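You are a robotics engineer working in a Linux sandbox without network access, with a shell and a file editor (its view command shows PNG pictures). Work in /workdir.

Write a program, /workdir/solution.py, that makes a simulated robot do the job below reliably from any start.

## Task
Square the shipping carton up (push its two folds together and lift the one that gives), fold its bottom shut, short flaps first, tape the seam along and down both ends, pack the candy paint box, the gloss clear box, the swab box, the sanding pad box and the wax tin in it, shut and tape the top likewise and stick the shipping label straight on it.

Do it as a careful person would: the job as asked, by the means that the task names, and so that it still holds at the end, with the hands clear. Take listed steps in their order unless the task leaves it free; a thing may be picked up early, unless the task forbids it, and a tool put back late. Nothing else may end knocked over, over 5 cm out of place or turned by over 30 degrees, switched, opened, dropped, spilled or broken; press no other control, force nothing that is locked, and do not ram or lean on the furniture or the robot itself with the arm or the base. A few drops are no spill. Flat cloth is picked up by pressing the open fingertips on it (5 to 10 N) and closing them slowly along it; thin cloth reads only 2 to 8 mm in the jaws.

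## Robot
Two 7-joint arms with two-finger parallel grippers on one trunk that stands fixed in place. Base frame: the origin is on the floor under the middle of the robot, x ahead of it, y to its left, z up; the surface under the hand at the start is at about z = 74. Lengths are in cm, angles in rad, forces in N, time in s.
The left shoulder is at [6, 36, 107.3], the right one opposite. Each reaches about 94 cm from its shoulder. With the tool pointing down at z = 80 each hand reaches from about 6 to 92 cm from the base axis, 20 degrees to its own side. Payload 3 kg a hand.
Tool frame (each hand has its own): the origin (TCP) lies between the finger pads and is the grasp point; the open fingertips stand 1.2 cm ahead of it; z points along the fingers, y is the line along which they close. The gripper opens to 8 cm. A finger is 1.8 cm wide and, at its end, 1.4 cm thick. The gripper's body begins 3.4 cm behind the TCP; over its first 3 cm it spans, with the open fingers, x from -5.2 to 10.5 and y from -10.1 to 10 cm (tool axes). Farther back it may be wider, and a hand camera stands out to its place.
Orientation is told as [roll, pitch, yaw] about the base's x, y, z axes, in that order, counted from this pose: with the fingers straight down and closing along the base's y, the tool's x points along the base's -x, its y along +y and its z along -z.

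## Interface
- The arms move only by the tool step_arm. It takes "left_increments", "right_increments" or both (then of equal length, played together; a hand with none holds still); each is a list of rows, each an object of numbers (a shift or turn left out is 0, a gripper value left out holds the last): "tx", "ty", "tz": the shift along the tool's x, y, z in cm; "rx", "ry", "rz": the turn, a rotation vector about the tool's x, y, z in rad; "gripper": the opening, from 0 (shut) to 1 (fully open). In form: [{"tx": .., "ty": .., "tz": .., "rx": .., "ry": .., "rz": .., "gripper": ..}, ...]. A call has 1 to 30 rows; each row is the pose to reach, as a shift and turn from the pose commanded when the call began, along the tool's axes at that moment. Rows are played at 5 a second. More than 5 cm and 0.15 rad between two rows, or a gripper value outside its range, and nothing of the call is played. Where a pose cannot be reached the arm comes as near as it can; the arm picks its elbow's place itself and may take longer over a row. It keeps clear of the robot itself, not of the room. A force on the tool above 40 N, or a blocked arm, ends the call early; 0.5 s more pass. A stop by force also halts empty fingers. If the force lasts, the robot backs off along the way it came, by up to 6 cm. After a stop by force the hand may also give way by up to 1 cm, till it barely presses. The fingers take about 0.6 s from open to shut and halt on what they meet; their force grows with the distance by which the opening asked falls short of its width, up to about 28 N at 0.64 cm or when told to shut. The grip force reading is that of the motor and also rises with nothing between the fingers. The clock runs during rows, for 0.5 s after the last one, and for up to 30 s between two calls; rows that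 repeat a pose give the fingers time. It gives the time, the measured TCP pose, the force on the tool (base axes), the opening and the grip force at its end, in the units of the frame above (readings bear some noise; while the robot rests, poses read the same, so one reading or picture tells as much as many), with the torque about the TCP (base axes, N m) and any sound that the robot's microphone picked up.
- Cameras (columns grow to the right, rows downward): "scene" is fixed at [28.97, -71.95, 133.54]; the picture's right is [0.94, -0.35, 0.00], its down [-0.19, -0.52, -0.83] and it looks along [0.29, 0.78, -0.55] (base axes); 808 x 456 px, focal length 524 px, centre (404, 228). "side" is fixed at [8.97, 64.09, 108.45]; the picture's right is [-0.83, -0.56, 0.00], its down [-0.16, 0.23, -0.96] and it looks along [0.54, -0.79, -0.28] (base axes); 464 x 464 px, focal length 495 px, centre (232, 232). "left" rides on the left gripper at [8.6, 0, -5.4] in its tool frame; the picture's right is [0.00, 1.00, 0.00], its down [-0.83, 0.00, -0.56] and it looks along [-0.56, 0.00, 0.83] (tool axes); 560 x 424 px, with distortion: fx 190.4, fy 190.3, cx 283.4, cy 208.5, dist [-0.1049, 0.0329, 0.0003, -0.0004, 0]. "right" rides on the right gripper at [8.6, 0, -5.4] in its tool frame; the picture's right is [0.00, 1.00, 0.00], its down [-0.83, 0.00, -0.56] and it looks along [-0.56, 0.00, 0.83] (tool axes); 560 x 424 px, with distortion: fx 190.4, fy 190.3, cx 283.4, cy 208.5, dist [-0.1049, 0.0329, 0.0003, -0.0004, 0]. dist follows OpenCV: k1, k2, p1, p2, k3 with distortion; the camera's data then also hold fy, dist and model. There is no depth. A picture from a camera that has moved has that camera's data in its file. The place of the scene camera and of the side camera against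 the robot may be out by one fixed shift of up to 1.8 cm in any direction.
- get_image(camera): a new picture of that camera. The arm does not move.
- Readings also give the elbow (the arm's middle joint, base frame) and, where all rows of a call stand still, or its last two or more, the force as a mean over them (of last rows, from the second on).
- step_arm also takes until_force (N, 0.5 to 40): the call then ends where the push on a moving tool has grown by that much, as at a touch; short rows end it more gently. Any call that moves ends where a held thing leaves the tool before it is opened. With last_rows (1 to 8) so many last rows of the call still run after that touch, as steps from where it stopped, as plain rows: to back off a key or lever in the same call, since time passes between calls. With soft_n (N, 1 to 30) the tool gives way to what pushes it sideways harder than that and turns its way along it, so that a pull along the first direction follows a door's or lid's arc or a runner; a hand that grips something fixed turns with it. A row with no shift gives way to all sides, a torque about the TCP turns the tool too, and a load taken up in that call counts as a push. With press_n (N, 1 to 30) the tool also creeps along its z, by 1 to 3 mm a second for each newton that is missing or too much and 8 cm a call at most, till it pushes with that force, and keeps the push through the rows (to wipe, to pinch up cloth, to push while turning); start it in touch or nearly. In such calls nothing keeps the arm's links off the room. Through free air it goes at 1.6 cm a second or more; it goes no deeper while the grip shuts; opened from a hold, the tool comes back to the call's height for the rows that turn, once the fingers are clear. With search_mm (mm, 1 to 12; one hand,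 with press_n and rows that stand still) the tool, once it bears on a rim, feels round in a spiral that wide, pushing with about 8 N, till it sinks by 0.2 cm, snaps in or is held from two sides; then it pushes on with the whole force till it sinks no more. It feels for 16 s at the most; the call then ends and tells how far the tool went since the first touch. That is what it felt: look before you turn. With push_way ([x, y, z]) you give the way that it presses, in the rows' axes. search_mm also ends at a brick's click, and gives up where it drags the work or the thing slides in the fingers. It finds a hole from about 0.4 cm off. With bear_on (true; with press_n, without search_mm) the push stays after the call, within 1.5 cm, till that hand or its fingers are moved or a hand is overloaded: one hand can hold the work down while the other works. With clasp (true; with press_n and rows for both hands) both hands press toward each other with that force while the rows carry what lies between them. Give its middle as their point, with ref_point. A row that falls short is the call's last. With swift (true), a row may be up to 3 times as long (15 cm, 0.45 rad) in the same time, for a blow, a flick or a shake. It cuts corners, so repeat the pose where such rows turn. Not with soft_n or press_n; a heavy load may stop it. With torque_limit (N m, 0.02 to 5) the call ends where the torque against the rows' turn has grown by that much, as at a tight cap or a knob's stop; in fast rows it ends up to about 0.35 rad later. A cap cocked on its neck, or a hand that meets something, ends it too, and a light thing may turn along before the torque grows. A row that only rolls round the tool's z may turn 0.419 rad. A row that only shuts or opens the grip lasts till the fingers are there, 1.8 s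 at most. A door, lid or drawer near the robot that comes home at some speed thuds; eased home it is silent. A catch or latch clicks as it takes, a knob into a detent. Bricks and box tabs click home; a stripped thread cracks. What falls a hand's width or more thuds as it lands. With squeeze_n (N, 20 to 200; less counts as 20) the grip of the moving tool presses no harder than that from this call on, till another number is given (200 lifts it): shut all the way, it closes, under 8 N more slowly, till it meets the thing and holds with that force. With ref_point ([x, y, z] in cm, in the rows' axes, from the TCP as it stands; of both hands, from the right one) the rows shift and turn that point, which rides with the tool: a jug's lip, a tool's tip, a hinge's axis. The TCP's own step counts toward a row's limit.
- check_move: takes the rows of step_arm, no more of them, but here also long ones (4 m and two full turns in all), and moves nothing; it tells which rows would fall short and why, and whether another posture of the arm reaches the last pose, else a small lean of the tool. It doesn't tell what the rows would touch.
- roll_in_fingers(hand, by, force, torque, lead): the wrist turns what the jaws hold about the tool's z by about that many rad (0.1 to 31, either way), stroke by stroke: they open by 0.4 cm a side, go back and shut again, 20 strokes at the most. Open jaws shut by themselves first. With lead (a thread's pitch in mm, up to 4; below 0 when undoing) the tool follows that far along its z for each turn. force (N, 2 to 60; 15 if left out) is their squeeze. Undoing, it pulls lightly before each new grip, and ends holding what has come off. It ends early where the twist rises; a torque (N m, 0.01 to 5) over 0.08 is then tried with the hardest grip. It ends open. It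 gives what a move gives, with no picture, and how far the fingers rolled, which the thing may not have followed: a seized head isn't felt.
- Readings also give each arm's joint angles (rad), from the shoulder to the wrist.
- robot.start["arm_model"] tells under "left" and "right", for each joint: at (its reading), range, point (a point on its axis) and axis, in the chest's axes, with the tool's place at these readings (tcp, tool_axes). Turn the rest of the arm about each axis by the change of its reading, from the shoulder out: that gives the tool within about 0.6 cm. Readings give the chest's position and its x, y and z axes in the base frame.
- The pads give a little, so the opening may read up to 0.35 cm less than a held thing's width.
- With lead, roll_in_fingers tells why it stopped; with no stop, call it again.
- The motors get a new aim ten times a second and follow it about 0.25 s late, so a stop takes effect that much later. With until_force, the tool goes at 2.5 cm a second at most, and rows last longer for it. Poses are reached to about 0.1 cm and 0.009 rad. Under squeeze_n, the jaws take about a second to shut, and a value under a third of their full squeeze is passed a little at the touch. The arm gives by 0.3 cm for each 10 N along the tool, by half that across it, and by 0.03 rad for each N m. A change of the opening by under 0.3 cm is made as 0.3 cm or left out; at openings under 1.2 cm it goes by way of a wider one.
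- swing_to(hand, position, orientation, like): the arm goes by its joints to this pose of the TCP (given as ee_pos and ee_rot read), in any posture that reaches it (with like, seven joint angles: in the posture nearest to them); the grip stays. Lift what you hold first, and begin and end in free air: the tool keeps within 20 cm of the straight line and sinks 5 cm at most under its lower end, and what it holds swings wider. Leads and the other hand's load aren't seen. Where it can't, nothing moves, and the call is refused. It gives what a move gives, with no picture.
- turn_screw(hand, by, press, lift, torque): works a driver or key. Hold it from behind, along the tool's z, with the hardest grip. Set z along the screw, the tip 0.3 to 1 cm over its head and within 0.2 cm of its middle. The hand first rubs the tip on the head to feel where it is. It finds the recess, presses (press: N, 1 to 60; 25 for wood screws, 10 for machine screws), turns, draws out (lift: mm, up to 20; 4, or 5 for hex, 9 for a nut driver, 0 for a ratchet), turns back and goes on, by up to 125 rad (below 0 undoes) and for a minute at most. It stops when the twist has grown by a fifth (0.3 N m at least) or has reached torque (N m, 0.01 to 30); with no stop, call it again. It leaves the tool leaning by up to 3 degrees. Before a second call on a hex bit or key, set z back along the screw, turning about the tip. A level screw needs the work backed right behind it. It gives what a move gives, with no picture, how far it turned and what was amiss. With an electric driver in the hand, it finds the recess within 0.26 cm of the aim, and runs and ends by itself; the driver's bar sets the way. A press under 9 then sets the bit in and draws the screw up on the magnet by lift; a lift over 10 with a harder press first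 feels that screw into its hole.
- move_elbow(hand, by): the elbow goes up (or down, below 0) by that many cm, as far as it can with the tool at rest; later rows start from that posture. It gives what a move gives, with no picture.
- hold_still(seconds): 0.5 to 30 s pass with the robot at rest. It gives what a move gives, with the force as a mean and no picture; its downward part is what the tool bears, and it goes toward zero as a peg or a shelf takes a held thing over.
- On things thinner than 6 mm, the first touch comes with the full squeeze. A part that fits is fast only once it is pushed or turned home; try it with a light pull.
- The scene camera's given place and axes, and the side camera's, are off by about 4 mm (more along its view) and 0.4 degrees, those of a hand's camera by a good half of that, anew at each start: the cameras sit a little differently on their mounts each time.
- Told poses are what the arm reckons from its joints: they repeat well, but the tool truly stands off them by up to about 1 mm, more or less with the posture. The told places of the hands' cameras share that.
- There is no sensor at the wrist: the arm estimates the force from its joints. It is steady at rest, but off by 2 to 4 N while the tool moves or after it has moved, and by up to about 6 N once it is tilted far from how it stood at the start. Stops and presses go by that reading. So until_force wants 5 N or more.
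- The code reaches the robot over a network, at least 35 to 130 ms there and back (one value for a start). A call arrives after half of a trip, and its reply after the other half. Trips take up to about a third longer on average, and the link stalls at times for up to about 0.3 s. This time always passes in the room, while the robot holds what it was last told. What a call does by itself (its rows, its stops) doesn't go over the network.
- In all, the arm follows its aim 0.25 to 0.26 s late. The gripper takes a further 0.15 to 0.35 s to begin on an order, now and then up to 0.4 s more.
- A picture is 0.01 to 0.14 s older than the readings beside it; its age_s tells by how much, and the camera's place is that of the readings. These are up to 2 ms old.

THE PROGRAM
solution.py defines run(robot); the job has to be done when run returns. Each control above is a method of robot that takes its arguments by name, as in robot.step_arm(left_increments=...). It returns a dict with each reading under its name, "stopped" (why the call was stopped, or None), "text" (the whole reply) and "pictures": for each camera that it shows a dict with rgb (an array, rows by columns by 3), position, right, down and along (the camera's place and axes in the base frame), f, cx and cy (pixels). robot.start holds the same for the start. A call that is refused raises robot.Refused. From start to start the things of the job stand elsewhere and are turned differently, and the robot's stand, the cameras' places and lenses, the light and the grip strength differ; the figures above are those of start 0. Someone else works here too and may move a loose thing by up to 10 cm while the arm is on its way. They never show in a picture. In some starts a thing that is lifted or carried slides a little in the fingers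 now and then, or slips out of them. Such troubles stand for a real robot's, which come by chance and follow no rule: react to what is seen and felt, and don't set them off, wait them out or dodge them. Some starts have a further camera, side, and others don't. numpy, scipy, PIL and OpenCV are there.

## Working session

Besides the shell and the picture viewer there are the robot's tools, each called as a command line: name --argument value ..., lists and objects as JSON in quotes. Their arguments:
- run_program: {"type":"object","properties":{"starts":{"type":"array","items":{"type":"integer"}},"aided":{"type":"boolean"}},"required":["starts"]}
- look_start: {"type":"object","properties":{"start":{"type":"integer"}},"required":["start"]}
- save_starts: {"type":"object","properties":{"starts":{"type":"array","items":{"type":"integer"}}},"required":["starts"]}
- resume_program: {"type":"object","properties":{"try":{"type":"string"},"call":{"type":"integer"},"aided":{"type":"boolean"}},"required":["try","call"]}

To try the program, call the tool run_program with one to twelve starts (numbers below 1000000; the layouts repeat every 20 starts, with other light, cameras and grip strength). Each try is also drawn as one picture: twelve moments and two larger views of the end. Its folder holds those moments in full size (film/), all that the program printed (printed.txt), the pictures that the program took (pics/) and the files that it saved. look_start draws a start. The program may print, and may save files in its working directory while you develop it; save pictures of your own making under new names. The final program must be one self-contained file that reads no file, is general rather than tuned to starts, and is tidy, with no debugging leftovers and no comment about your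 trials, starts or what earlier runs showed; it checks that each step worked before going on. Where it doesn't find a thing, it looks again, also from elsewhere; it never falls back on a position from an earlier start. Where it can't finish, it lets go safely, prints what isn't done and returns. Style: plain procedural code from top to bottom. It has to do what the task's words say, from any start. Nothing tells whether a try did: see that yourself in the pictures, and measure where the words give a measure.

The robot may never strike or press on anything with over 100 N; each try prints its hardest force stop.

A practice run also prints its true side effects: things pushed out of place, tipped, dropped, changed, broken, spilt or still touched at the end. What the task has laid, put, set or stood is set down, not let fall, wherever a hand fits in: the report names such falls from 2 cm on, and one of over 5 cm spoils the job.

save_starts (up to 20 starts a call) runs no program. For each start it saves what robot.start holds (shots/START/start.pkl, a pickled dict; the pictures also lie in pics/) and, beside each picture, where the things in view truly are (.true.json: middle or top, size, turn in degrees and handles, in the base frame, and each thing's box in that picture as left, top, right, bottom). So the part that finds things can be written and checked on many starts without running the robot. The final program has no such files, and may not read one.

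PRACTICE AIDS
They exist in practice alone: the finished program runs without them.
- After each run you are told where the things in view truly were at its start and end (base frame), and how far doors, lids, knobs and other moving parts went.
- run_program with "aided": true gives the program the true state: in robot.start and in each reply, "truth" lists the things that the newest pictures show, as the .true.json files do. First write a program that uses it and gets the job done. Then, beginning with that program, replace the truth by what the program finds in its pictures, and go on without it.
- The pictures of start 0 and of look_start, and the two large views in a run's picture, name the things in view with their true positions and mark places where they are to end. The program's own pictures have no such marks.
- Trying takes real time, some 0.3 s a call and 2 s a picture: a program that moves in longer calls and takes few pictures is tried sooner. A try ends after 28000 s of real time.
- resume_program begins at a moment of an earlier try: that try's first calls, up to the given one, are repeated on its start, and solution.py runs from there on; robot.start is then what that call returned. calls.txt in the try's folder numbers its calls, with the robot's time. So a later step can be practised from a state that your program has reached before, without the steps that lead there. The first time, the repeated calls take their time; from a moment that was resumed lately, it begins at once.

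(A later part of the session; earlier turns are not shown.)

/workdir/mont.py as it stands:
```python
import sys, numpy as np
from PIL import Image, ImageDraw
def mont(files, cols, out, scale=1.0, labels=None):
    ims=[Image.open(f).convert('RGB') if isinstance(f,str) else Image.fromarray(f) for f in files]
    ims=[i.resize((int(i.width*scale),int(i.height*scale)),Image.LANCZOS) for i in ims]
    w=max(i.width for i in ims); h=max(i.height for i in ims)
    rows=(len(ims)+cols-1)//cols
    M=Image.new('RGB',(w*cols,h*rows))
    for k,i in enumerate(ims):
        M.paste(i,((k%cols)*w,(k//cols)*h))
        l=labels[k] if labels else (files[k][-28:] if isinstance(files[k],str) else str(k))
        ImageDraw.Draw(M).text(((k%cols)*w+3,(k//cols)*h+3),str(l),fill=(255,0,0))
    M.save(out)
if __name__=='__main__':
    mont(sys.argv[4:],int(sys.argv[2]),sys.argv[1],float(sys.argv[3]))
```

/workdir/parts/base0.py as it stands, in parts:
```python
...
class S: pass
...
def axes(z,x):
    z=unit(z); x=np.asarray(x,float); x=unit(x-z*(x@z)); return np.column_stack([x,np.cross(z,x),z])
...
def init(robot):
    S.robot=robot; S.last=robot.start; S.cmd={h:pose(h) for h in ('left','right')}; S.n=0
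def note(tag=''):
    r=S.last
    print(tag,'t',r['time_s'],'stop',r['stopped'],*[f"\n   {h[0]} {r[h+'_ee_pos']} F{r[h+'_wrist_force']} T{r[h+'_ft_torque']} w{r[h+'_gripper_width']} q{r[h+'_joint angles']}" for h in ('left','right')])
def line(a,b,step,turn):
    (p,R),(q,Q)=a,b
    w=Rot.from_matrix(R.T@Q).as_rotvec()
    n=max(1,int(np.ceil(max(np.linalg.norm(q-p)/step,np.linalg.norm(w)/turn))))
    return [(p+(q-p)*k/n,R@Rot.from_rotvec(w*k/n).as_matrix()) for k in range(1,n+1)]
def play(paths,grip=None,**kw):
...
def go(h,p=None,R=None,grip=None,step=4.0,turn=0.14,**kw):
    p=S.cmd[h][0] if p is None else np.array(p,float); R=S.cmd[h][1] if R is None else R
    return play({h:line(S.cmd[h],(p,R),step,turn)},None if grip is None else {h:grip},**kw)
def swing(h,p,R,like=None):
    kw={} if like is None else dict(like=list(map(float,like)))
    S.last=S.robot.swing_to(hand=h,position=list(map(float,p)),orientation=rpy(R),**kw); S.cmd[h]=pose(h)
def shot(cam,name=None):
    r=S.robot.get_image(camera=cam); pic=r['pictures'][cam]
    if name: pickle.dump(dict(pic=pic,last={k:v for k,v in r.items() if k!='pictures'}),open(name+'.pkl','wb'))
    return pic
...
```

View /workdir/tmp/m1.png

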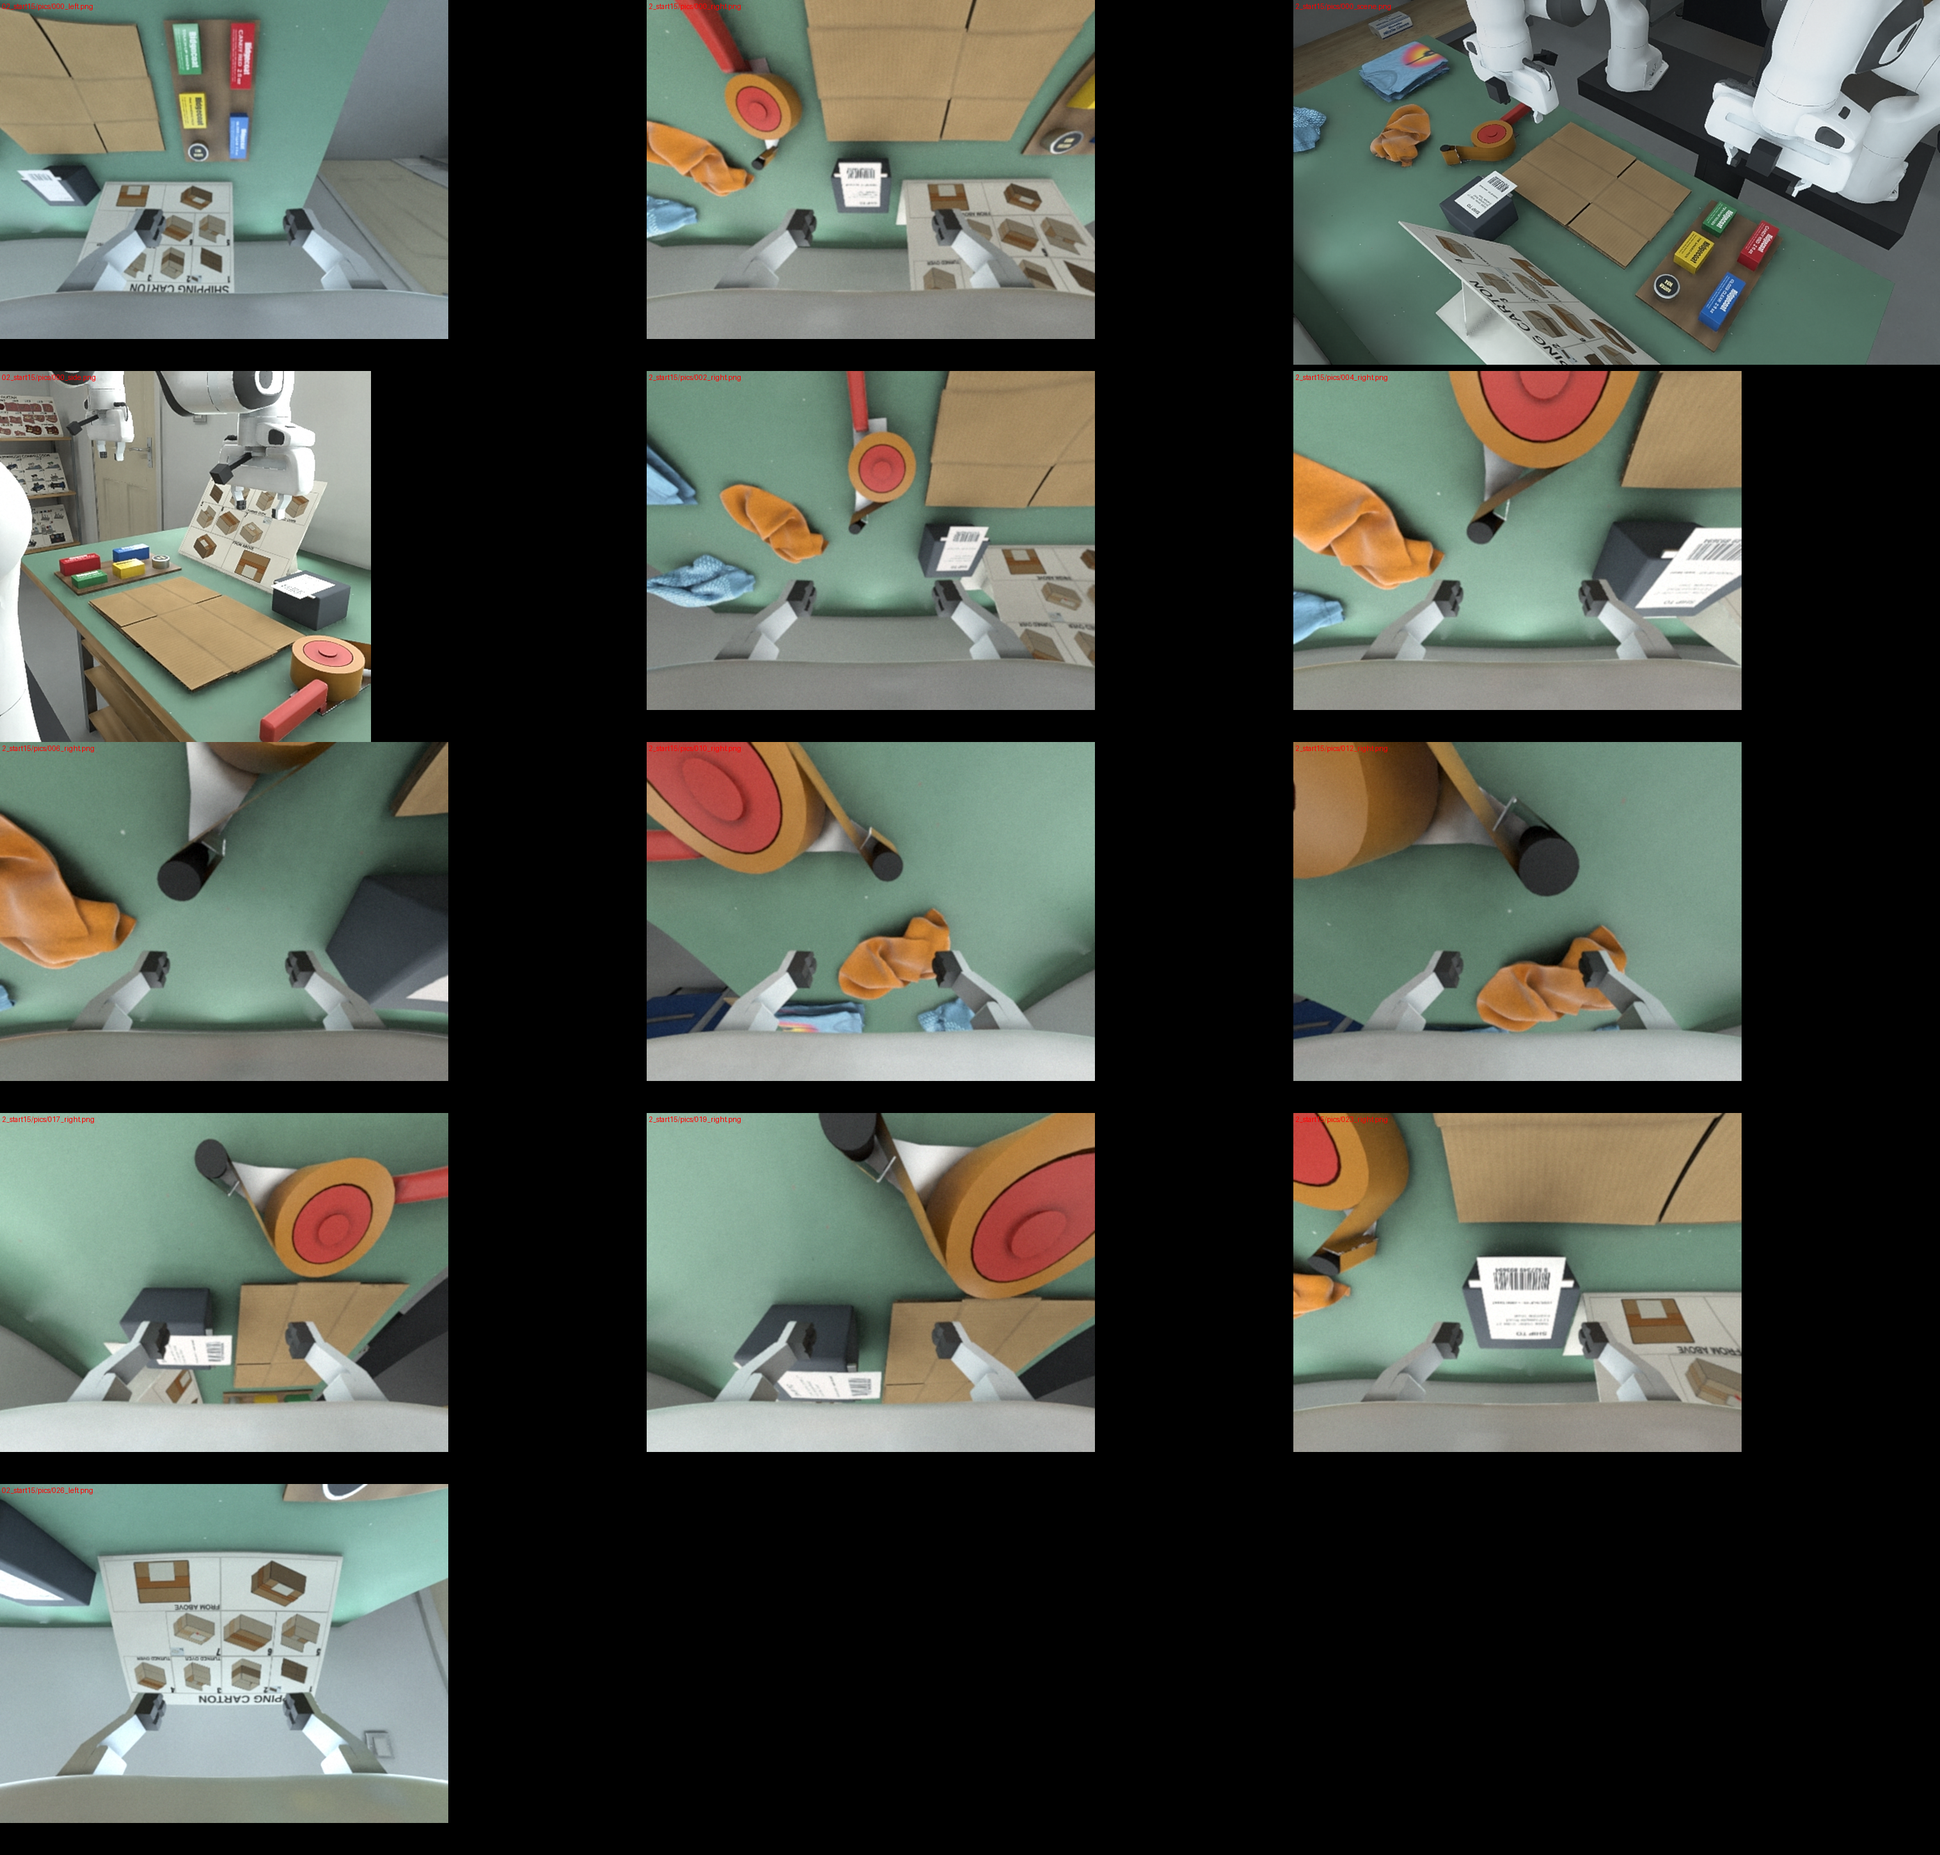

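View /workdir/runs/002_start15/film.png

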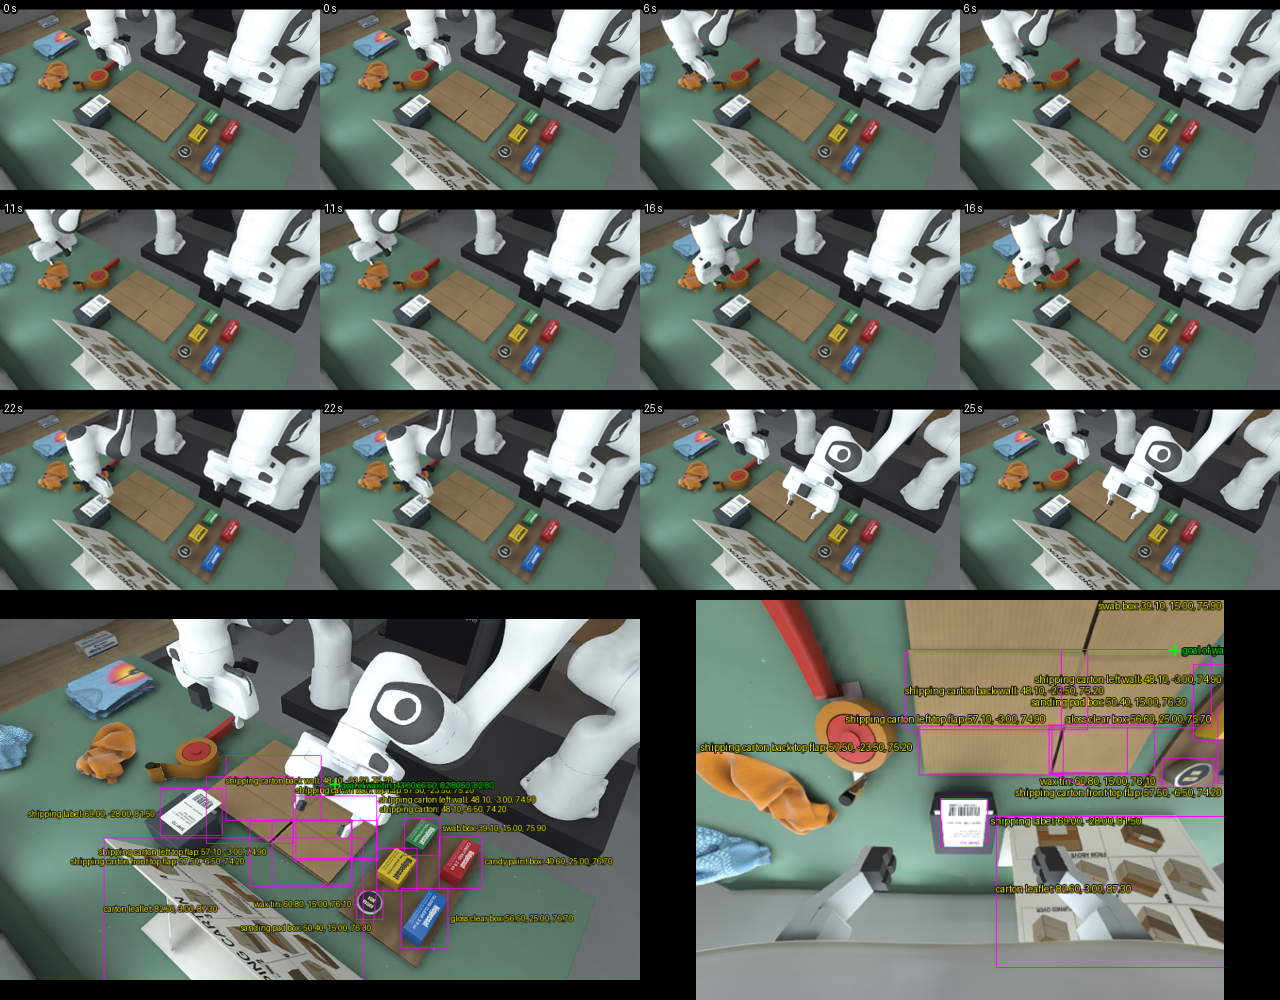

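```bash
cd /workdir; python3 - <<'E'
from PIL import Image
from mont import mont
import numpy as np
d='runs/002_start15/pics/'
cr={'004':(170,80,330,240),'006':(170,50,330,210),'010':(190,40,350,200),'012':(210,50,370,210),'019':(190,0,350,160),'023':(0,90,140,230)}
ims=[np.array(Image.open(d+k+'_right.png').convert('RGB').crop(v).resize((480,480),Image.BICUBIC)) for k,v in cr.items()]
ims=[(255*(i/255.)**0.7).astype(np.uint8) for i in ims]
mont(ims,3,'tmp/m1.png',labels=list(cr))
E
```

```text
(no output)
```

View /workdir/tmp/m1.png

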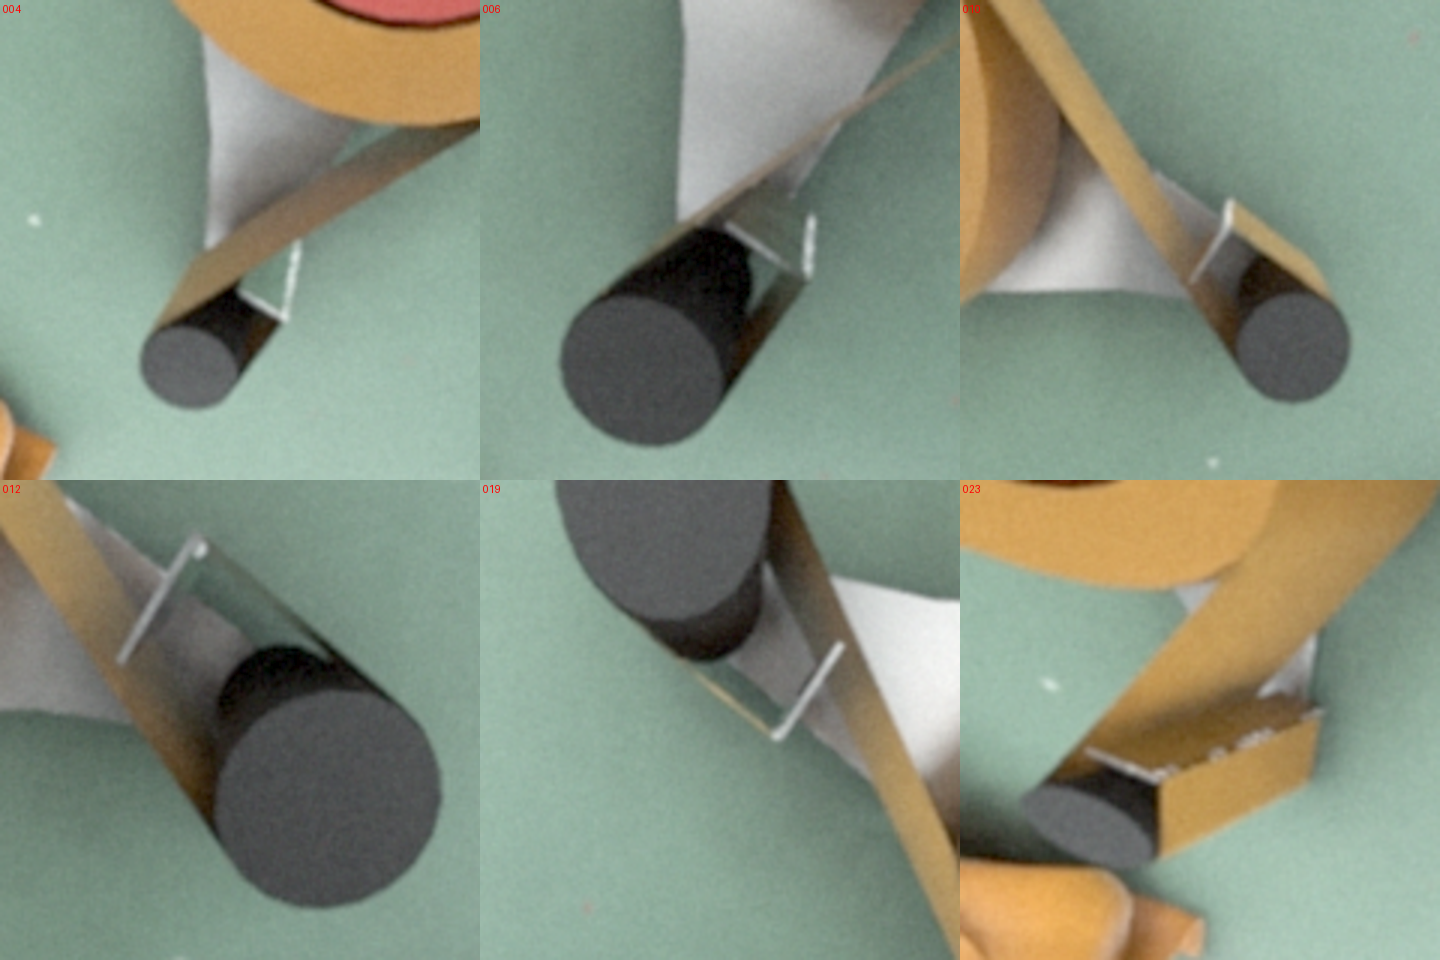

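```bash
cd /workdir; cat > vis.py <<'E'
import numpy as np, cv2, pickle, json, glob
from PIL import Image, ImageDraw
from mont import mont
def loadpic(png):
    p=json.load(open(png[:-4]+'.json')); p={k:(np.array(v,float) if isinstance(v,list) else v) for k,v in p.items()}
    p['rgb']=np.array(Image.open(png).convert('RGB')); return p
def project(pic,P):
    d=np.asarray(P,float)-pic['position']; z=d@pic['along']; zz=np.where(z>1e-3,z,np.nan)
    x=d@pic['right']/zz; y=d@pic['down']/zz
    if 'dist' in pic:
        k1,k2,p1,p2,k3=pic['dist']; r=x*x+y*y; g=1+k1*r+k2*r*r+k3*r**3
        x,y=x*g+2*p1*x*y+p2*(r+2*x*x), y*g+p1*(r+2*y*y)+2*p2*x*y
    return np.stack([pic['cx']+pic['f']*x,pic['cy']+pic.get('fy',pic['f'])*y],-1)
def rays(pic,uv):
    uv=np.asarray(uv,float); xd=(uv[...,0]-pic['cx'])/pic['f']; yd=(uv[...,1]-pic['cy'])/pic.get('fy',pic['f']); x,y=xd,yd
    if 'dist' in pic:
        k1,k2,p1,p2,k3=pic['dist']
        for _ in range(25):
            r=x*x+y*y; g=1+k1*r+k2*r*r+k3*r**3
            x,y=(xd-2*p1*x*y-p2*(r+2*x*x))/g,(yd-p1*(r+2*y*y)-2*p2*x*y)/g
    return x[...,None]*pic['right']+y[...,None]*pic['down']+pic['along']
def onz(pic,uv,z):
    r=rays(pic,uv); return pic['position']+r*((z-pic['position'][2])/r[...,2])[...,None]
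def ortho(pic,o,u,v,ur,vr,res=10,grid=0):
    a=np.arange(ur[0],ur[1],1/res); b=np.arange(vr[0],vr[1],1/res)
    P=np.array(o,float)+a[None,:,None]*np.array(u,float)+b[:,None,None]*np.array(v,float)
    m=np.nan_to_num(project(pic,P),nan=-9).astype(np.float32)
    im=cv2.remap(pic['rgb'],m[...,0],m[...,1],cv2.INTER_CUBIC)
    if grid:
        ov=im.copy()
        for g in np.arange(np.ceil(ur[0]/grid)*grid,ur[1],grid):
            x=int(round((g-ur[0])*res)); cv2.line(ov,(x,0),(x,im.shape[0]),(0,0,255),1); cv2.putText(im,f'{g:g}',(x+1,im.shape[0]-4),0,.35,(255,255,0),1)
        for g in np.arange(np.ceil(vr[0]/grid)*grid,vr[1],grid):
            y=int(round((g-vr[0])*res)); cv2.line(ov,(0,y),(im.shape[1],y),(0,0,255),1); cv2.putText(im,f'{g:g}',(2,y-1),0,.35,(255,255,0),1)
        im=cv2.addWeighted(im,.75,ov,.25,0)
    return im
def tri(obs):
    A=np.zeros((3,3)); b=np.zeros(3); L=[]
    for pic,uv in obs:
        r=rays(pic,np.array(uv,float)); r/=np.linalg.norm(r); M=np.eye(3)-np.outer(r,r); A+=M; b+=M@pic['position']; L.append((M,pic['position']))
    p=np.linalg.solve(A,b); return p,[round(float(np.linalg.norm(M@(p-c))),2) for M,c in L]
E
python3 - <<'E'
from vis import *
d='runs/002_start15/pics/'
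P={k:loadpic(d+k+'_right.png') for k in ['002','004','006','010','012','017','019','023']}
print('roller',tri([(P['004'],(170+190/3,80+367/3)),(P['006'],(170+162/3,50+370/3)),(P['010'],(190+334/3,40+348/3)),(P['012'],(210+328/3,50+318/3))]))
print('blade tip',tri([(P['004'],(170+286/3,80+319/3)),(P['006'],(170+327/3,50+278/3)),(P['010'],(190+271/3,40+201/3)),(P['012'],(210+197/3,50+55/3)),(P['019'],(190+297/3,0+258/3))]))
print('blade root',tri([(P['004'],(170+240/3,80+292/3)),(P['006'],(170+246/3,50+225/3)),(P['010'],(190+232/3,40+280/3)),(P['012'],(210+120/3,50+182/3)),(P['019'],(190+362/3,0+165/3))]))
a=ortho(P['002'],[0,0,79.5],[1,0,0],[0,-1,0],(32,68),(36,56),30,2)
b=ortho(P['002'],[0,0,78.5],[1,0,0],[0,-1,0],(32,68),(36,56),30,2)
mont([a],1,'tmp/m1.png')
E
```

```text
roller (array([ 65.18951452, -49.93307985,  78.66851112]), [0.1, 0.16, 0.07, 0.15])
blade tip (array([ 63.70219964, -47.24909208,  78.79330488]), [0.19, 0.14, 0.47, 0.15, 0.36])
blade root (array([ 62.88296935, -48.40794308,  79.07500977]), [0.06, 0.09, 0.17, 0.19, 0.31])
```

View /workdir/tmp/m1.png

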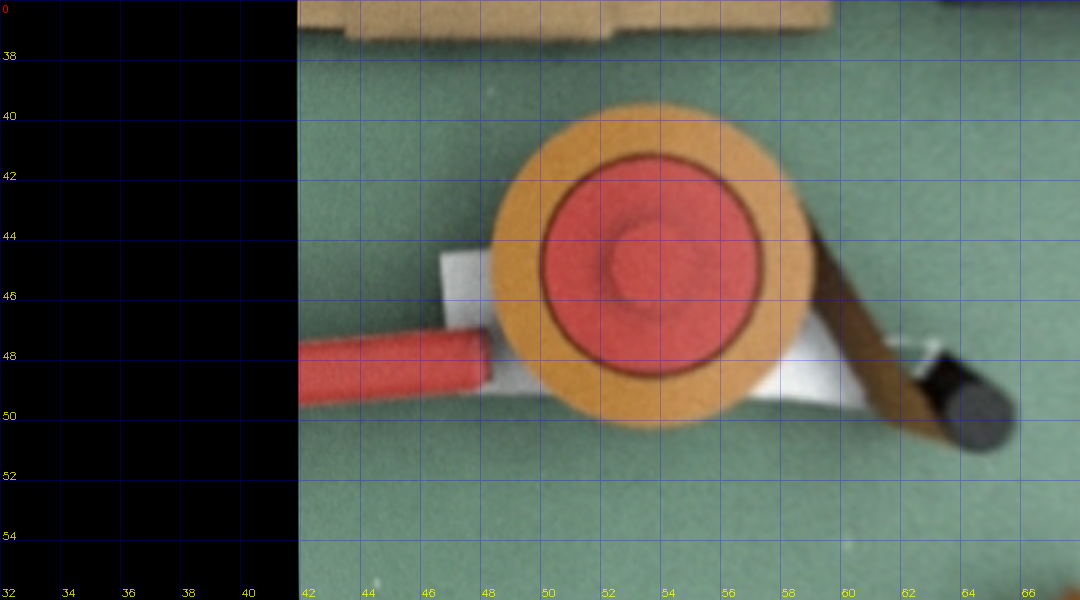

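```bash
cd /workdir; cat >> parts/base0.py <<'E'
def truth(tag='',full=False):
    T={t['name']:t for t in S.last.get('truth',[])}
    c=T.get('shipping carton',{})
    print(tag,'| t',S.last['time_s'],'carton',c.get('centre'),'yaw',c.get('yaw'),'tilt',c.get('tilt'),{n[16:].replace(' flap','').replace('bottom','B').replace('top','T'):t['now'] for n,t in T.items() if 'now' in t})
    if full:
        for n,t in T.items(): print('    ',t)
    return T
def brief(tag=''):
    r=S.last
    print(tag,'t',r['time_s'],r['stopped'] or '',*[f"{h[0]} {np.round(r[h+'_ee_pos'],1).tolist()} F{r[h+'_wrist_force']} w{r[h+'_gripper_width']}" for h in ('left','right')], [l for l in r['text'].split('\n') if 'sound' in l.lower() or 'heard' in l.lower()] or '')
def both(l,r,grip=None,step=4.0,turn=0.14,**kw):
    a=line(S.cmd['left'],l,step,turn); b=line(S.cmd['right'],r,step,turn)
    n=max(len(a),len(b))
    def ln(a,b):
        (p,R),(q,Q)=a,b; w=Rot.from_matrix(R.T@Q).as_rotvec()
        return [(p+(np.array(q)-p)*k/n,R@Rot.from_rotvec(w*k/n).as_matrix()) for k in range(1,n+1)]
    return play({'left':ln(S.cmd['left'],l),'right':ln(S.cmd['right'],r)},grip,**kw)
def V(*a): return np.array(a,float)
E
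cat > parts/t1.py <<'E'
def run(robot):
    init(robot)
    RL=axes(-Z,Y); RR=axes(-Z,Y)
    both((V(47,7.5,90),RL),(V(46,-37.5,90),RR),{'left':.4,'right':.2}); note()
    both((V(47,7.3,75.5),RL),(V(46,-37.2,75.5),RR),step=1.5); note()
    shot('scene'); truth('down'); shot('side')
    go('left',V(47,6.5,75.5),step=.3); brief()
    go('right',V(46,-35.5,75.5),step=.2,until_force=8); brief(); truth()
    p0=S.cmd['right'][0].copy()
    for a in [4,8,12,20,30,40,50]:
        t=np.radians(a); t0=np.radians(2)
        go('right',p0+17*V(0,np.cos(t0)-np.cos(t),np.sin(t)-np.sin(t0))+V(0,.1,0),step=.4); brief(a); truth()
        if a in (12,30,50): shot('side'); truth('pic')
E
cat parts/base0.py parts/t1.py > solution.py
```

```text
(no output)
```

run_program --starts '[15]' --aided true

```text
start 15: the program ran to its end; ended at 22 s after 16 calls; force stops 1, the hardest at 42 N; side effects: none; picture: runs/003_start15/film.png
truly, at the start (base frame, cm): shipping carton middle [48.1, -6.5, 74.2], turned -90.0 degrees; candy paint box middle [40.6, 25.0, 76.7], turned 0.0 degrees; shipping carton inside top [43.6, -6.5, 82.8], turned -90.0 degrees; gloss clear box middle [56.6, 25.0, 76.7], turned 0.0 degrees; swab box middle [39.1, 15.0, 75.9], turned 0.0 degrees; sanding pad box middle [50.4, 15.0, 76.3], turned 0.0 degrees; wax tin middle [60.8, 15.0, 76.1], turned -90.0 degrees; shipping label middle [69.0, -28.0, 81.5], turned -90.0 degrees; shipping carton back top flap middle [57.5, -23.5, 75.2], turned to 0.0 degrees (shut 90.0, open 0.0); shipping carton right top flap middle [57.1, -27.0, 74.5], turned to -0.0 degrees (shut 90.0, open 0.0); shipping carton back wall middle [48.1, -23.5, 75.2], turned to 178.0 degrees (shut 90.0,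 open 0.0); shipping carton right wall middle [48.1, -27.0, 74.5], turned to 2.0 degrees (shut 90.0, open 0.0); label feeder middle [71.6, -28.0, 77.7], turned -90.0 degrees; shipping carton back bottom flap middle [38.7, -23.5, 75.2], turned to 0.0 degrees (shut 90.0, open 0.0); red tape gun middle [50.6, -46.0, 76.9], turned 5.0 degrees; shipping carton right bottom flap middle [39.1, -27.0, 74.5], turned to -0.0 degrees (shut 90.0, open 0.0)
truly, at the end (base frame, cm): shipping carton middle [48.2, -5.3, 74.2], turned -90.0 degrees; candy paint box middle [40.6, 25.0, 76.7], turned 0.0 degrees; shipping carton inside top [43.8, -5.3, 82.9], turned -90.0 degrees; gloss clear box middle [56.6, 25.0, 76.7], turned 0.0 degrees; swab box middle [39.1, 15.0, 75.9], turned 0.0 degrees; sanding pad box middle [50.4, 15.0, 76.3], turned 0.0 degrees; wax tin middle [60.8, 15.0, 76.1], turned -90.0 degrees; shipping label middle [69.0, -28.0, 81.5], turned -90.0 degrees; shipping carton left wall middle [48.2, -1.8, 74.9], turned to 2.0 degrees (shut 90.0, open 0.0); goods board middle [49.6, 19.5, 74.4], turned -90.0 degrees; shipping carton left bottom flap middle [39.2, -1.8, 74.8], turned to 0.2 degrees (shut 90.0, open 0.0); shipping carton left top flap middle [57.2, -1.8, 74.9], turned to -0.1 degrees (shut 90.0, open 0.0); shipping carton right wall middle [48.2, -25.8, 74.5], turned to 2.0 degrees (shut 90.0, open 0.0); shipping carton back wall middle [48.2, -22.3, 75.2], turned to 178.0 degrees (shut 90.0, open 0.0); shipping carton front bottom flap middle [38.8, -5.3, 74.2], turned to 0.1 degrees (shut 90.0, open 0.0); shipping carton right bottom flap middle [39.2, -25.8, 74.5], turned to -0.1 degrees (shut 90.0, open 0.0)
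truly, parts that move: shipping carton back top flap turns from 90 (shut) to 0 (open) degrees: 0 at the start, 0 to 0 on the way, 0 at the end; shipping carton right top flap turns from 90 (shut) to 0 (open) degrees: -0 at the start, -0 to -0 on the way, -0 at the end; shipping carton back wall turns from 90 (shut) to 0 (open) degrees: 178 at the start, 177.9 to 178 on the way, 178 at the end; shipping carton right wall turns from 90 (shut) to 0 (open) degrees: 2 at the start, 2 to 2.1 on the way, 2 at the end; shipping carton back bottom flap turns from 90 (shut) to 0 (open) degrees: 0 at the start, 0 to 0 on the way, 0 at the end; shipping carton right bottom flap turns from 90 (shut) to 0 (open) degrees: -0 at the start, -0.1 to -0 on the way, -0.1 at the end; shipping carton left wall turns from 90 (shut) to 0 (open) degrees: 2 at the start, 2 to 2.1 on the way, 2 at the end; shipping carton left bottom flap turns from 90 (shut) to 0 (open) degrees: 0 at the start, 0 to 0.2 on the way, 0.2 at the end
2.0, 'right B': -0.0, 'left B': 0.0, 'back wall': 178.0, 'left T': 0.0}
8 t 11.5  l [47.0, 6.8, 75.5] F[-0.4, 4.2, -0.7] w3.21 r [45.9, -35.9, 77.2] F[0.4, -5.1, -1.1] w1.65 
 | t 11.5 carton [48.1, -6.1, 74.7] yaw -90.0 tilt 2 {'left wall': 2.0, 'right wall': 2.0, 'right B': -0.0, 'left B': 0.0, 'back wall': 178.0, 'left T': 0.0}
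12 t 12.7  l [47.0, 6.9, 75.5] F[-0.2, 5.5, 0.0] w3.21 r [45.9, -35.8, 78.4] F[-1.1, -7.6, 0.3] w1.65 
 | t 12.7 carton [48.1, -6.0, 75.0] yaw -90.0 tilt 4 {'left wall': 2.0, 'right wall': 2.0, 'right B': -0.0, 'left B': 0.0, 'back wall': 178.0, 'left T': 0.0}
pic | t 12.7 carton [48.1, -6.0, 75.0] yaw -90.0 tilt 4 {'left wall': 2.0, 'right wall': 2.0, 'right B': -0.0, 'left B': 0.0, 'back wall': 178.0, 'left T': 0.0}
20 t 14.7  l [47.0, 7.1, 75.5] F[-1.3, 9.2, 1.8] w3.21 r [46.0, -35.3, 80.8] F[-0.1, -12.9, 0.0] w1.65 
 | t 14.7 carton [48.1, -5.8, 75.7] yaw -90.0 tilt 7 {'left wall': 2.1, 'right B': -0.0, 'left B': 0.0, 'back wall': 177.9, 'left T': 0.0, 'right T': -0.0}
30 t 16.9  l [47.0, 7.4, 75.5] F[-0.5, 18.3, 4.4] w3.21 r [46.0, -34.5, 83.5] F[-0.5, -26.4, 3.1] w1.65 
 | t 16.9 carton [48.2, -5.3, 76.5] yaw -90.0 tilt 11 {'left wall': 2.1, 'right B': -0.0, 'left B': 0.0, 'back wall': 177.9, 'left T': 0.0, 'right T': -0.0}
pic | t 16.9 carton [48.2, -5.3, 76.5] yaw -90.0 tilt 11 {'left wall': 2.1, 'right B': -0.0, 'left B': 0.0, 'back wall': 177.9, 'left T': 0.0, 'right T': -0.0}
STOP stopped in row 8 (right hand): the force on the tool passed its limit at 42 N (the readings are from after the stop); the commanded pose is now the measured one
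40 t 19.4 stopped in row 8 (right hand): the force on the tool passed its limit at 42 N (the readings are from after the stop); the commanded pose is now the measured one l [47.1, 8.0, 75.4] F[-0.7, -0.2, 0.1] w3.21 r [46.0, -33.2, 86.1] F[0.9, -2.3, -0.3] w1.65 
 | t 19.4 carton [48.2, -5.3, 74.2] yaw -90.0 tilt 0 {'left wall': 2.0, 'left B': 0.2, 'right wall': 2.0, 'left T': -0.1, 'right B': -0.1, 'front B': 0.1, 'back wall': 178.0}
50 t 22.0  l [47.1, 8.0, 75.4] F[-1.1, -1.0, -0.1] w3.21 r [46.0, -30.0, 88.0] F[0.1, -2.2, -1.2] w1.65 
 | t 22.0 carton [48.2, -5.3, 74.2] yaw -90.0 tilt 0 {'left wall': 2.0, 'left B': 0.2, 'left T': -0.1, 'right wall': 2.0, 'back wall': 178.0, 'front B': 0.1, 'right B': -0.1}
pic | t 22.0 carton [48.2, -5.3, 74.2] yaw -90.0 tilt 0 {'left wall': 2.0, 'left B': 0.2, 'left T': -0.1, 'right wall': 2.0, 'back wall': 178.0, 'front B': 0.1, 'right B': -0.1}
```

```bash
cd /workdir; cat > last.sh <<'E'
#!/bin/bash
d=$(ls -d /workdir/runs/* | sort -V | tail -1); echo $d
E
chmod +x last.sh; d=$(./last.sh); cat $d/printed.txt; python3 mont.py tmp/m1.png 4 0.8 $d/pics/0[0-9][1-9]_side.png $d/pics/0[1-9]0_side.png 2>/dev/null || python3 mont.py tmp/m1.png 4 0.8 $(ls $d/pics/*side.png | tail -n +2)
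```

```text
 t 3.1 stop None 
   l [47.0, 7.49, 90.01] F[-0.7, -0.2, -0.9] T[0.04, 0.07, 0.09] w3.21 q[0.365, 0.138, 0.239, 2.398, -0.059, 0.607, -0.923] 
   r [45.99, -37.58, 90.01] F[1.9, -1.4, -0.9] T[0.26, 0.19, 0.12] w1.65 q[-0.073, -0.113, 0.037, 2.724, 0.009, 0.529, 1.525]
 t 5.7 stop None 
   l [46.98, 7.34, 75.51] F[-1.0, -0.7, -0.1] T[0.05, -0.12, 0.19] w3.21 q[0.442, 0.518, 0.133, 2.344, -0.234, 0.29, -0.791] 
   r [45.95, -37.19, 75.51] F[0.8, -2.2, 0.6] T[0.22, -0.06, 0.12] w1.65 q[-0.044, 0.379, 0.007, 2.67, -0.031, 0.091, 1.56]
down | t 5.7 carton [48.1, -6.5, 74.2] yaw -90.0 tilt 0 {'left wall': 2.0, 'right wall': 2.0, 'right B': -0.0, 'left B': 0.0, 'back wall': 178.0, 'left T': 0.0}
 t 7.0  l [47.0, 6.5, 75.5] F[-0.8, 0.0, -0.6] w3.21 r [46.0, -37.2, 75.5] F[1.0, -2.6, -0.5] w1.65 
STOP stopped in row 9 (right hand): the force on the tool changed by as much as was asked; the commanded pose now lies on the row's line, as far along as the tool got
 t 9.4 stopped in row 9 (right hand): the force on the tool changed by as much as was asked; the commanded pose now lies on the row's line, as far along as the tool got l [47.0, 6.7, 75.5] F[-0.6, 1.5, -0.5] w3.21 r [45.9, -36.1, 75.5] F[1.2, -4.0, 0.3] w1.62 
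 | t 9.4 carton [48.1, -6.2, 74.2] yaw -90.0 tilt 0 {'left wall': 2.0, 'right wall': 2.0, 'right B': -0.0, 'left B': 0.0, 'back wall': 178.0, 'left T': 0.0}
4 t 10.4  l [47.0, 6.8, 75.5] F[-0.9, 3.0, -0.7] w3.21 r [45.9, -36.0, 76.1] F[2.1, -4.5, -1.7] w1.65 
 | t 10.4 carton [48.1, -6.1, 74.4] yaw -90.0 tilt 1 {'left wall': 2.0, 'right wall': 2.0, 'right B': -0.0, 'left B': 0.0, 'back wall': 178.0, 'left T': 0.0}
8 t 11.5  l [47.0, 6.8, 75.5] F[-0.4, 4.2, -0.7] w3.21 r [45.9, -35.9, 77.2] F[0.4, -5.1, -1.1] w1.65 
 | t 11.5 carton [48.1, -6.1, 74.7] yaw -90.0 tilt 2 {'left wall': 2.0, 'right wall': 2.0, 'right B': -0.0, 'left B': 0.0, 'back wall': 178.0, 'left T': 0.0}
12 t 12.7  l [47.0, 6.9, 75.5] F[-0.2, 5.5, 0.0] w3.21 r [45.9, -35.8, 78.4] F[-1.1, -7.6, 0.3] w1.65 
 | t 12.7 carton [48.1, -6.0, 75.0] yaw -90.0 tilt 4 {'left wall': 2.0, 'right wall': 2.0, 'right B': -0.0, 'left B': 0.0, 'back wall': 178.0, 'left T': 0.0}
pic | t 12.7 carton [48.1, -6.0, 75.0] yaw -90.0 tilt 4 {'left wall': 2.0, 'right wall': 2.0, 'right B': -0.0, 'left B': 0.0, 'back wall': 178.0, 'left T': 0.0}
20 t 14.7  l [47.0, 7.1, 75.5] F[-1.3, 9.2, 1.8] w3.21 r [46.0, -35.3, 80.8] F[-0.1, -12.9, 0.0] w1.65 
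 | t 14.7 carton [48.1, -5.8, 75.7] yaw -90.0 tilt 7 {'left wall': 2.1, 'right B': -0.0, 'left B': 0.0, 'back wall': 177.9, 'left T': 0.0, 'right T': -0.0}
30 t 16.9  l [47.0, 7.4, 75.5] F[-0.5, 18.3, 4.4] w3.21 r [46.0, -34.5, 83.5] F[-0.5, -26.4, 3.1] w1.65 
 | t 16.9 carton [48.2, -5.3, 76.5] yaw -90.0 tilt 11 {'left wall': 2.1, 'right B': -0.0, 'left B': 0.0, 'back wall': 177.9, 'left T': 0.0, 'right T': -0.0}
pic | t 16.9 carton [48.2, -5.3, 76.5] yaw -90.0 tilt 11 {'left wall': 2.1, 'right B': -0.0, 'left B': 0.0, 'back wall': 177.9, 'left T': 0.0, 'right T': -0.0}
STOP stopped in row 8 (right hand): the force on the tool passed its limit at 42 N (the readings are from after the stop); the commanded pose is now the measured one
40 t 19.4 stopped in row 8 (right hand): the force on the tool passed its limit at 42 N (the readings are from after the stop); the commanded pose is now the measured one l [47.1, 8.0, 75.4] F[-0.7, -0.2, 0.1] w3.21 r [46.0, -33.2, 86.1] F[0.9, -2.3, -0.3] w1.65 
 | t 19.4 carton [48.2, -5.3, 74.2] yaw -90.0 tilt 0 {'left wall': 2.0, 'left B': 0.2, 'right wall': 2.0, 'left T': -0.1, 'right B': -0.1, 'front B': 0.1, 'back wall': 178.0}
50 t 22.0  l [47.1, 8.0, 75.4] F[-1.1, -1.0, -0.1] w3.21 r [46.0, -30.0, 88.0] F[0.1, -2.2, -1.2] w1.65 
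 | t 22.0 carton [48.2, -5.3, 74.2] yaw -90.0 tilt 0 {'left wall': 2.0, 'left B': 0.2, 'left T': -0.1, 'right wall': 2.0, 'back wall': 178.0, 'front B': 0.1, 'right B': -0.1}
pic | t 22.0 carton [48.2, -5.3, 74.2] yaw -90.0 tilt 0 {'left wall': 2.0, 'left B': 0.2, 'left T': -0.1, 'right wall': 2.0, 'back wall': 178.0, 'front B': 0.1, 'right B': -0.1}
```

View /workdir/tmp/m1.png

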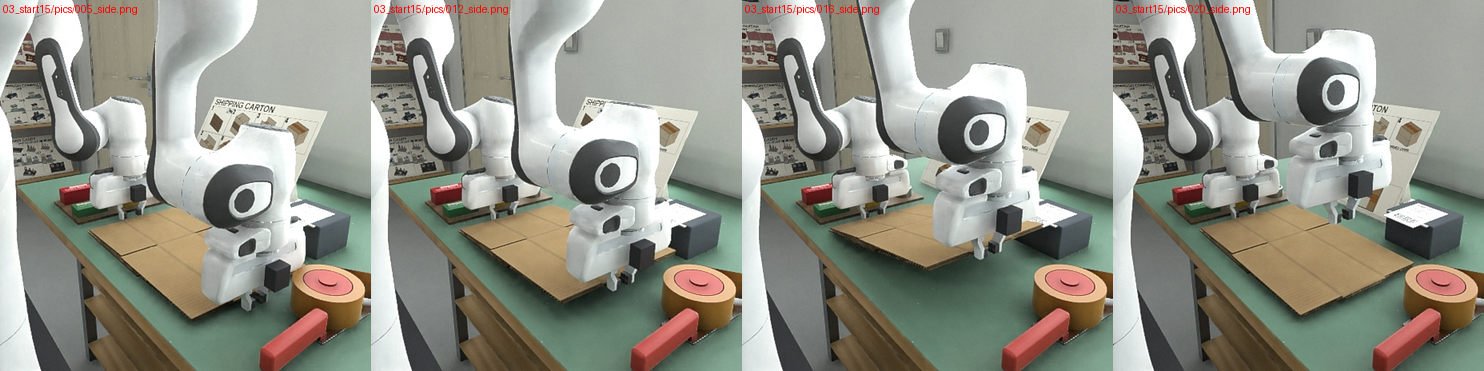

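```bash
cd /workdir; cat >> parts/base0.py <<'E'
def wall():
    T={t['name']:t for t in S.last.get('truth',[])}; c=T.get('shipping carton',{})
    w=[t['now'] if 'back' not in n else round(180-t['now'],1) for n,t in T.items() if n.endswith('wall')]
    r=S.last
    return f"th {w[:1]} c {c.get('centre')} tilt {c.get('tilt')} L {r['left_ee_pos'][1:]} {r['left_wrist_force'][1:]} R {r['right_ee_pos'][1:]} {r['right_wrist_force'][1:]}"
def by(h,d,**kw): return go(h,S.cmd[h][0]+np.array(d,float),**kw)
E
cat > parts/t1.py <<'E'
def run(robot):
    init(robot)
    RL=axes(-Z,Y); RR=axes(-Z,Y)
    both((V(48,7.5,90),RL),(V(47,-37.5,90),RR),{'left':.4,'right':.2})
    both((V(48,7.3,75.4),RL),(V(47,-37.2,75.4),RR),step=1.5)
    shot('side')
    def squeeze(f):
        for i in range(12):
            F=(S.last['left_wrist_force'][1]-S.last['right_wrist_force'][1])/2
            if F>f-2: break
            d=min(.4,(f-F)*.03)
            both((S.cmd['left'][0]-Y*d,RL),(S.cmd['right'][0]+Y*d,RR))
        print('sq',wall())
    def release():
        both((V(48,7.3,75.4),RL),(V(47,-37.2,75.4),RR),step=.5); print('rel',wall())
    for name,zl,zr,dl,dr in [('right',75.4,75.4,0,.3),('left',75.4,75.4,.3,0),('hi right',75.3,76.1,0,.3),('hi left',75.3,76.1,.3,0)]:
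        print(name)
        both((V(48,7.3,zl),RL),(V(47,-37.2,zr),RR),step=.5)
        squeeze(15); squeeze(28)
        for k in range(5):
            both((S.cmd['left'][0]+Z*dl,RL),(S.cmd['right'][0]+Z*dr,RR)); print(k,wall())
        release()
E
cat parts/base0.py parts/t1.py > solution.py
```

```text
(no output)
```

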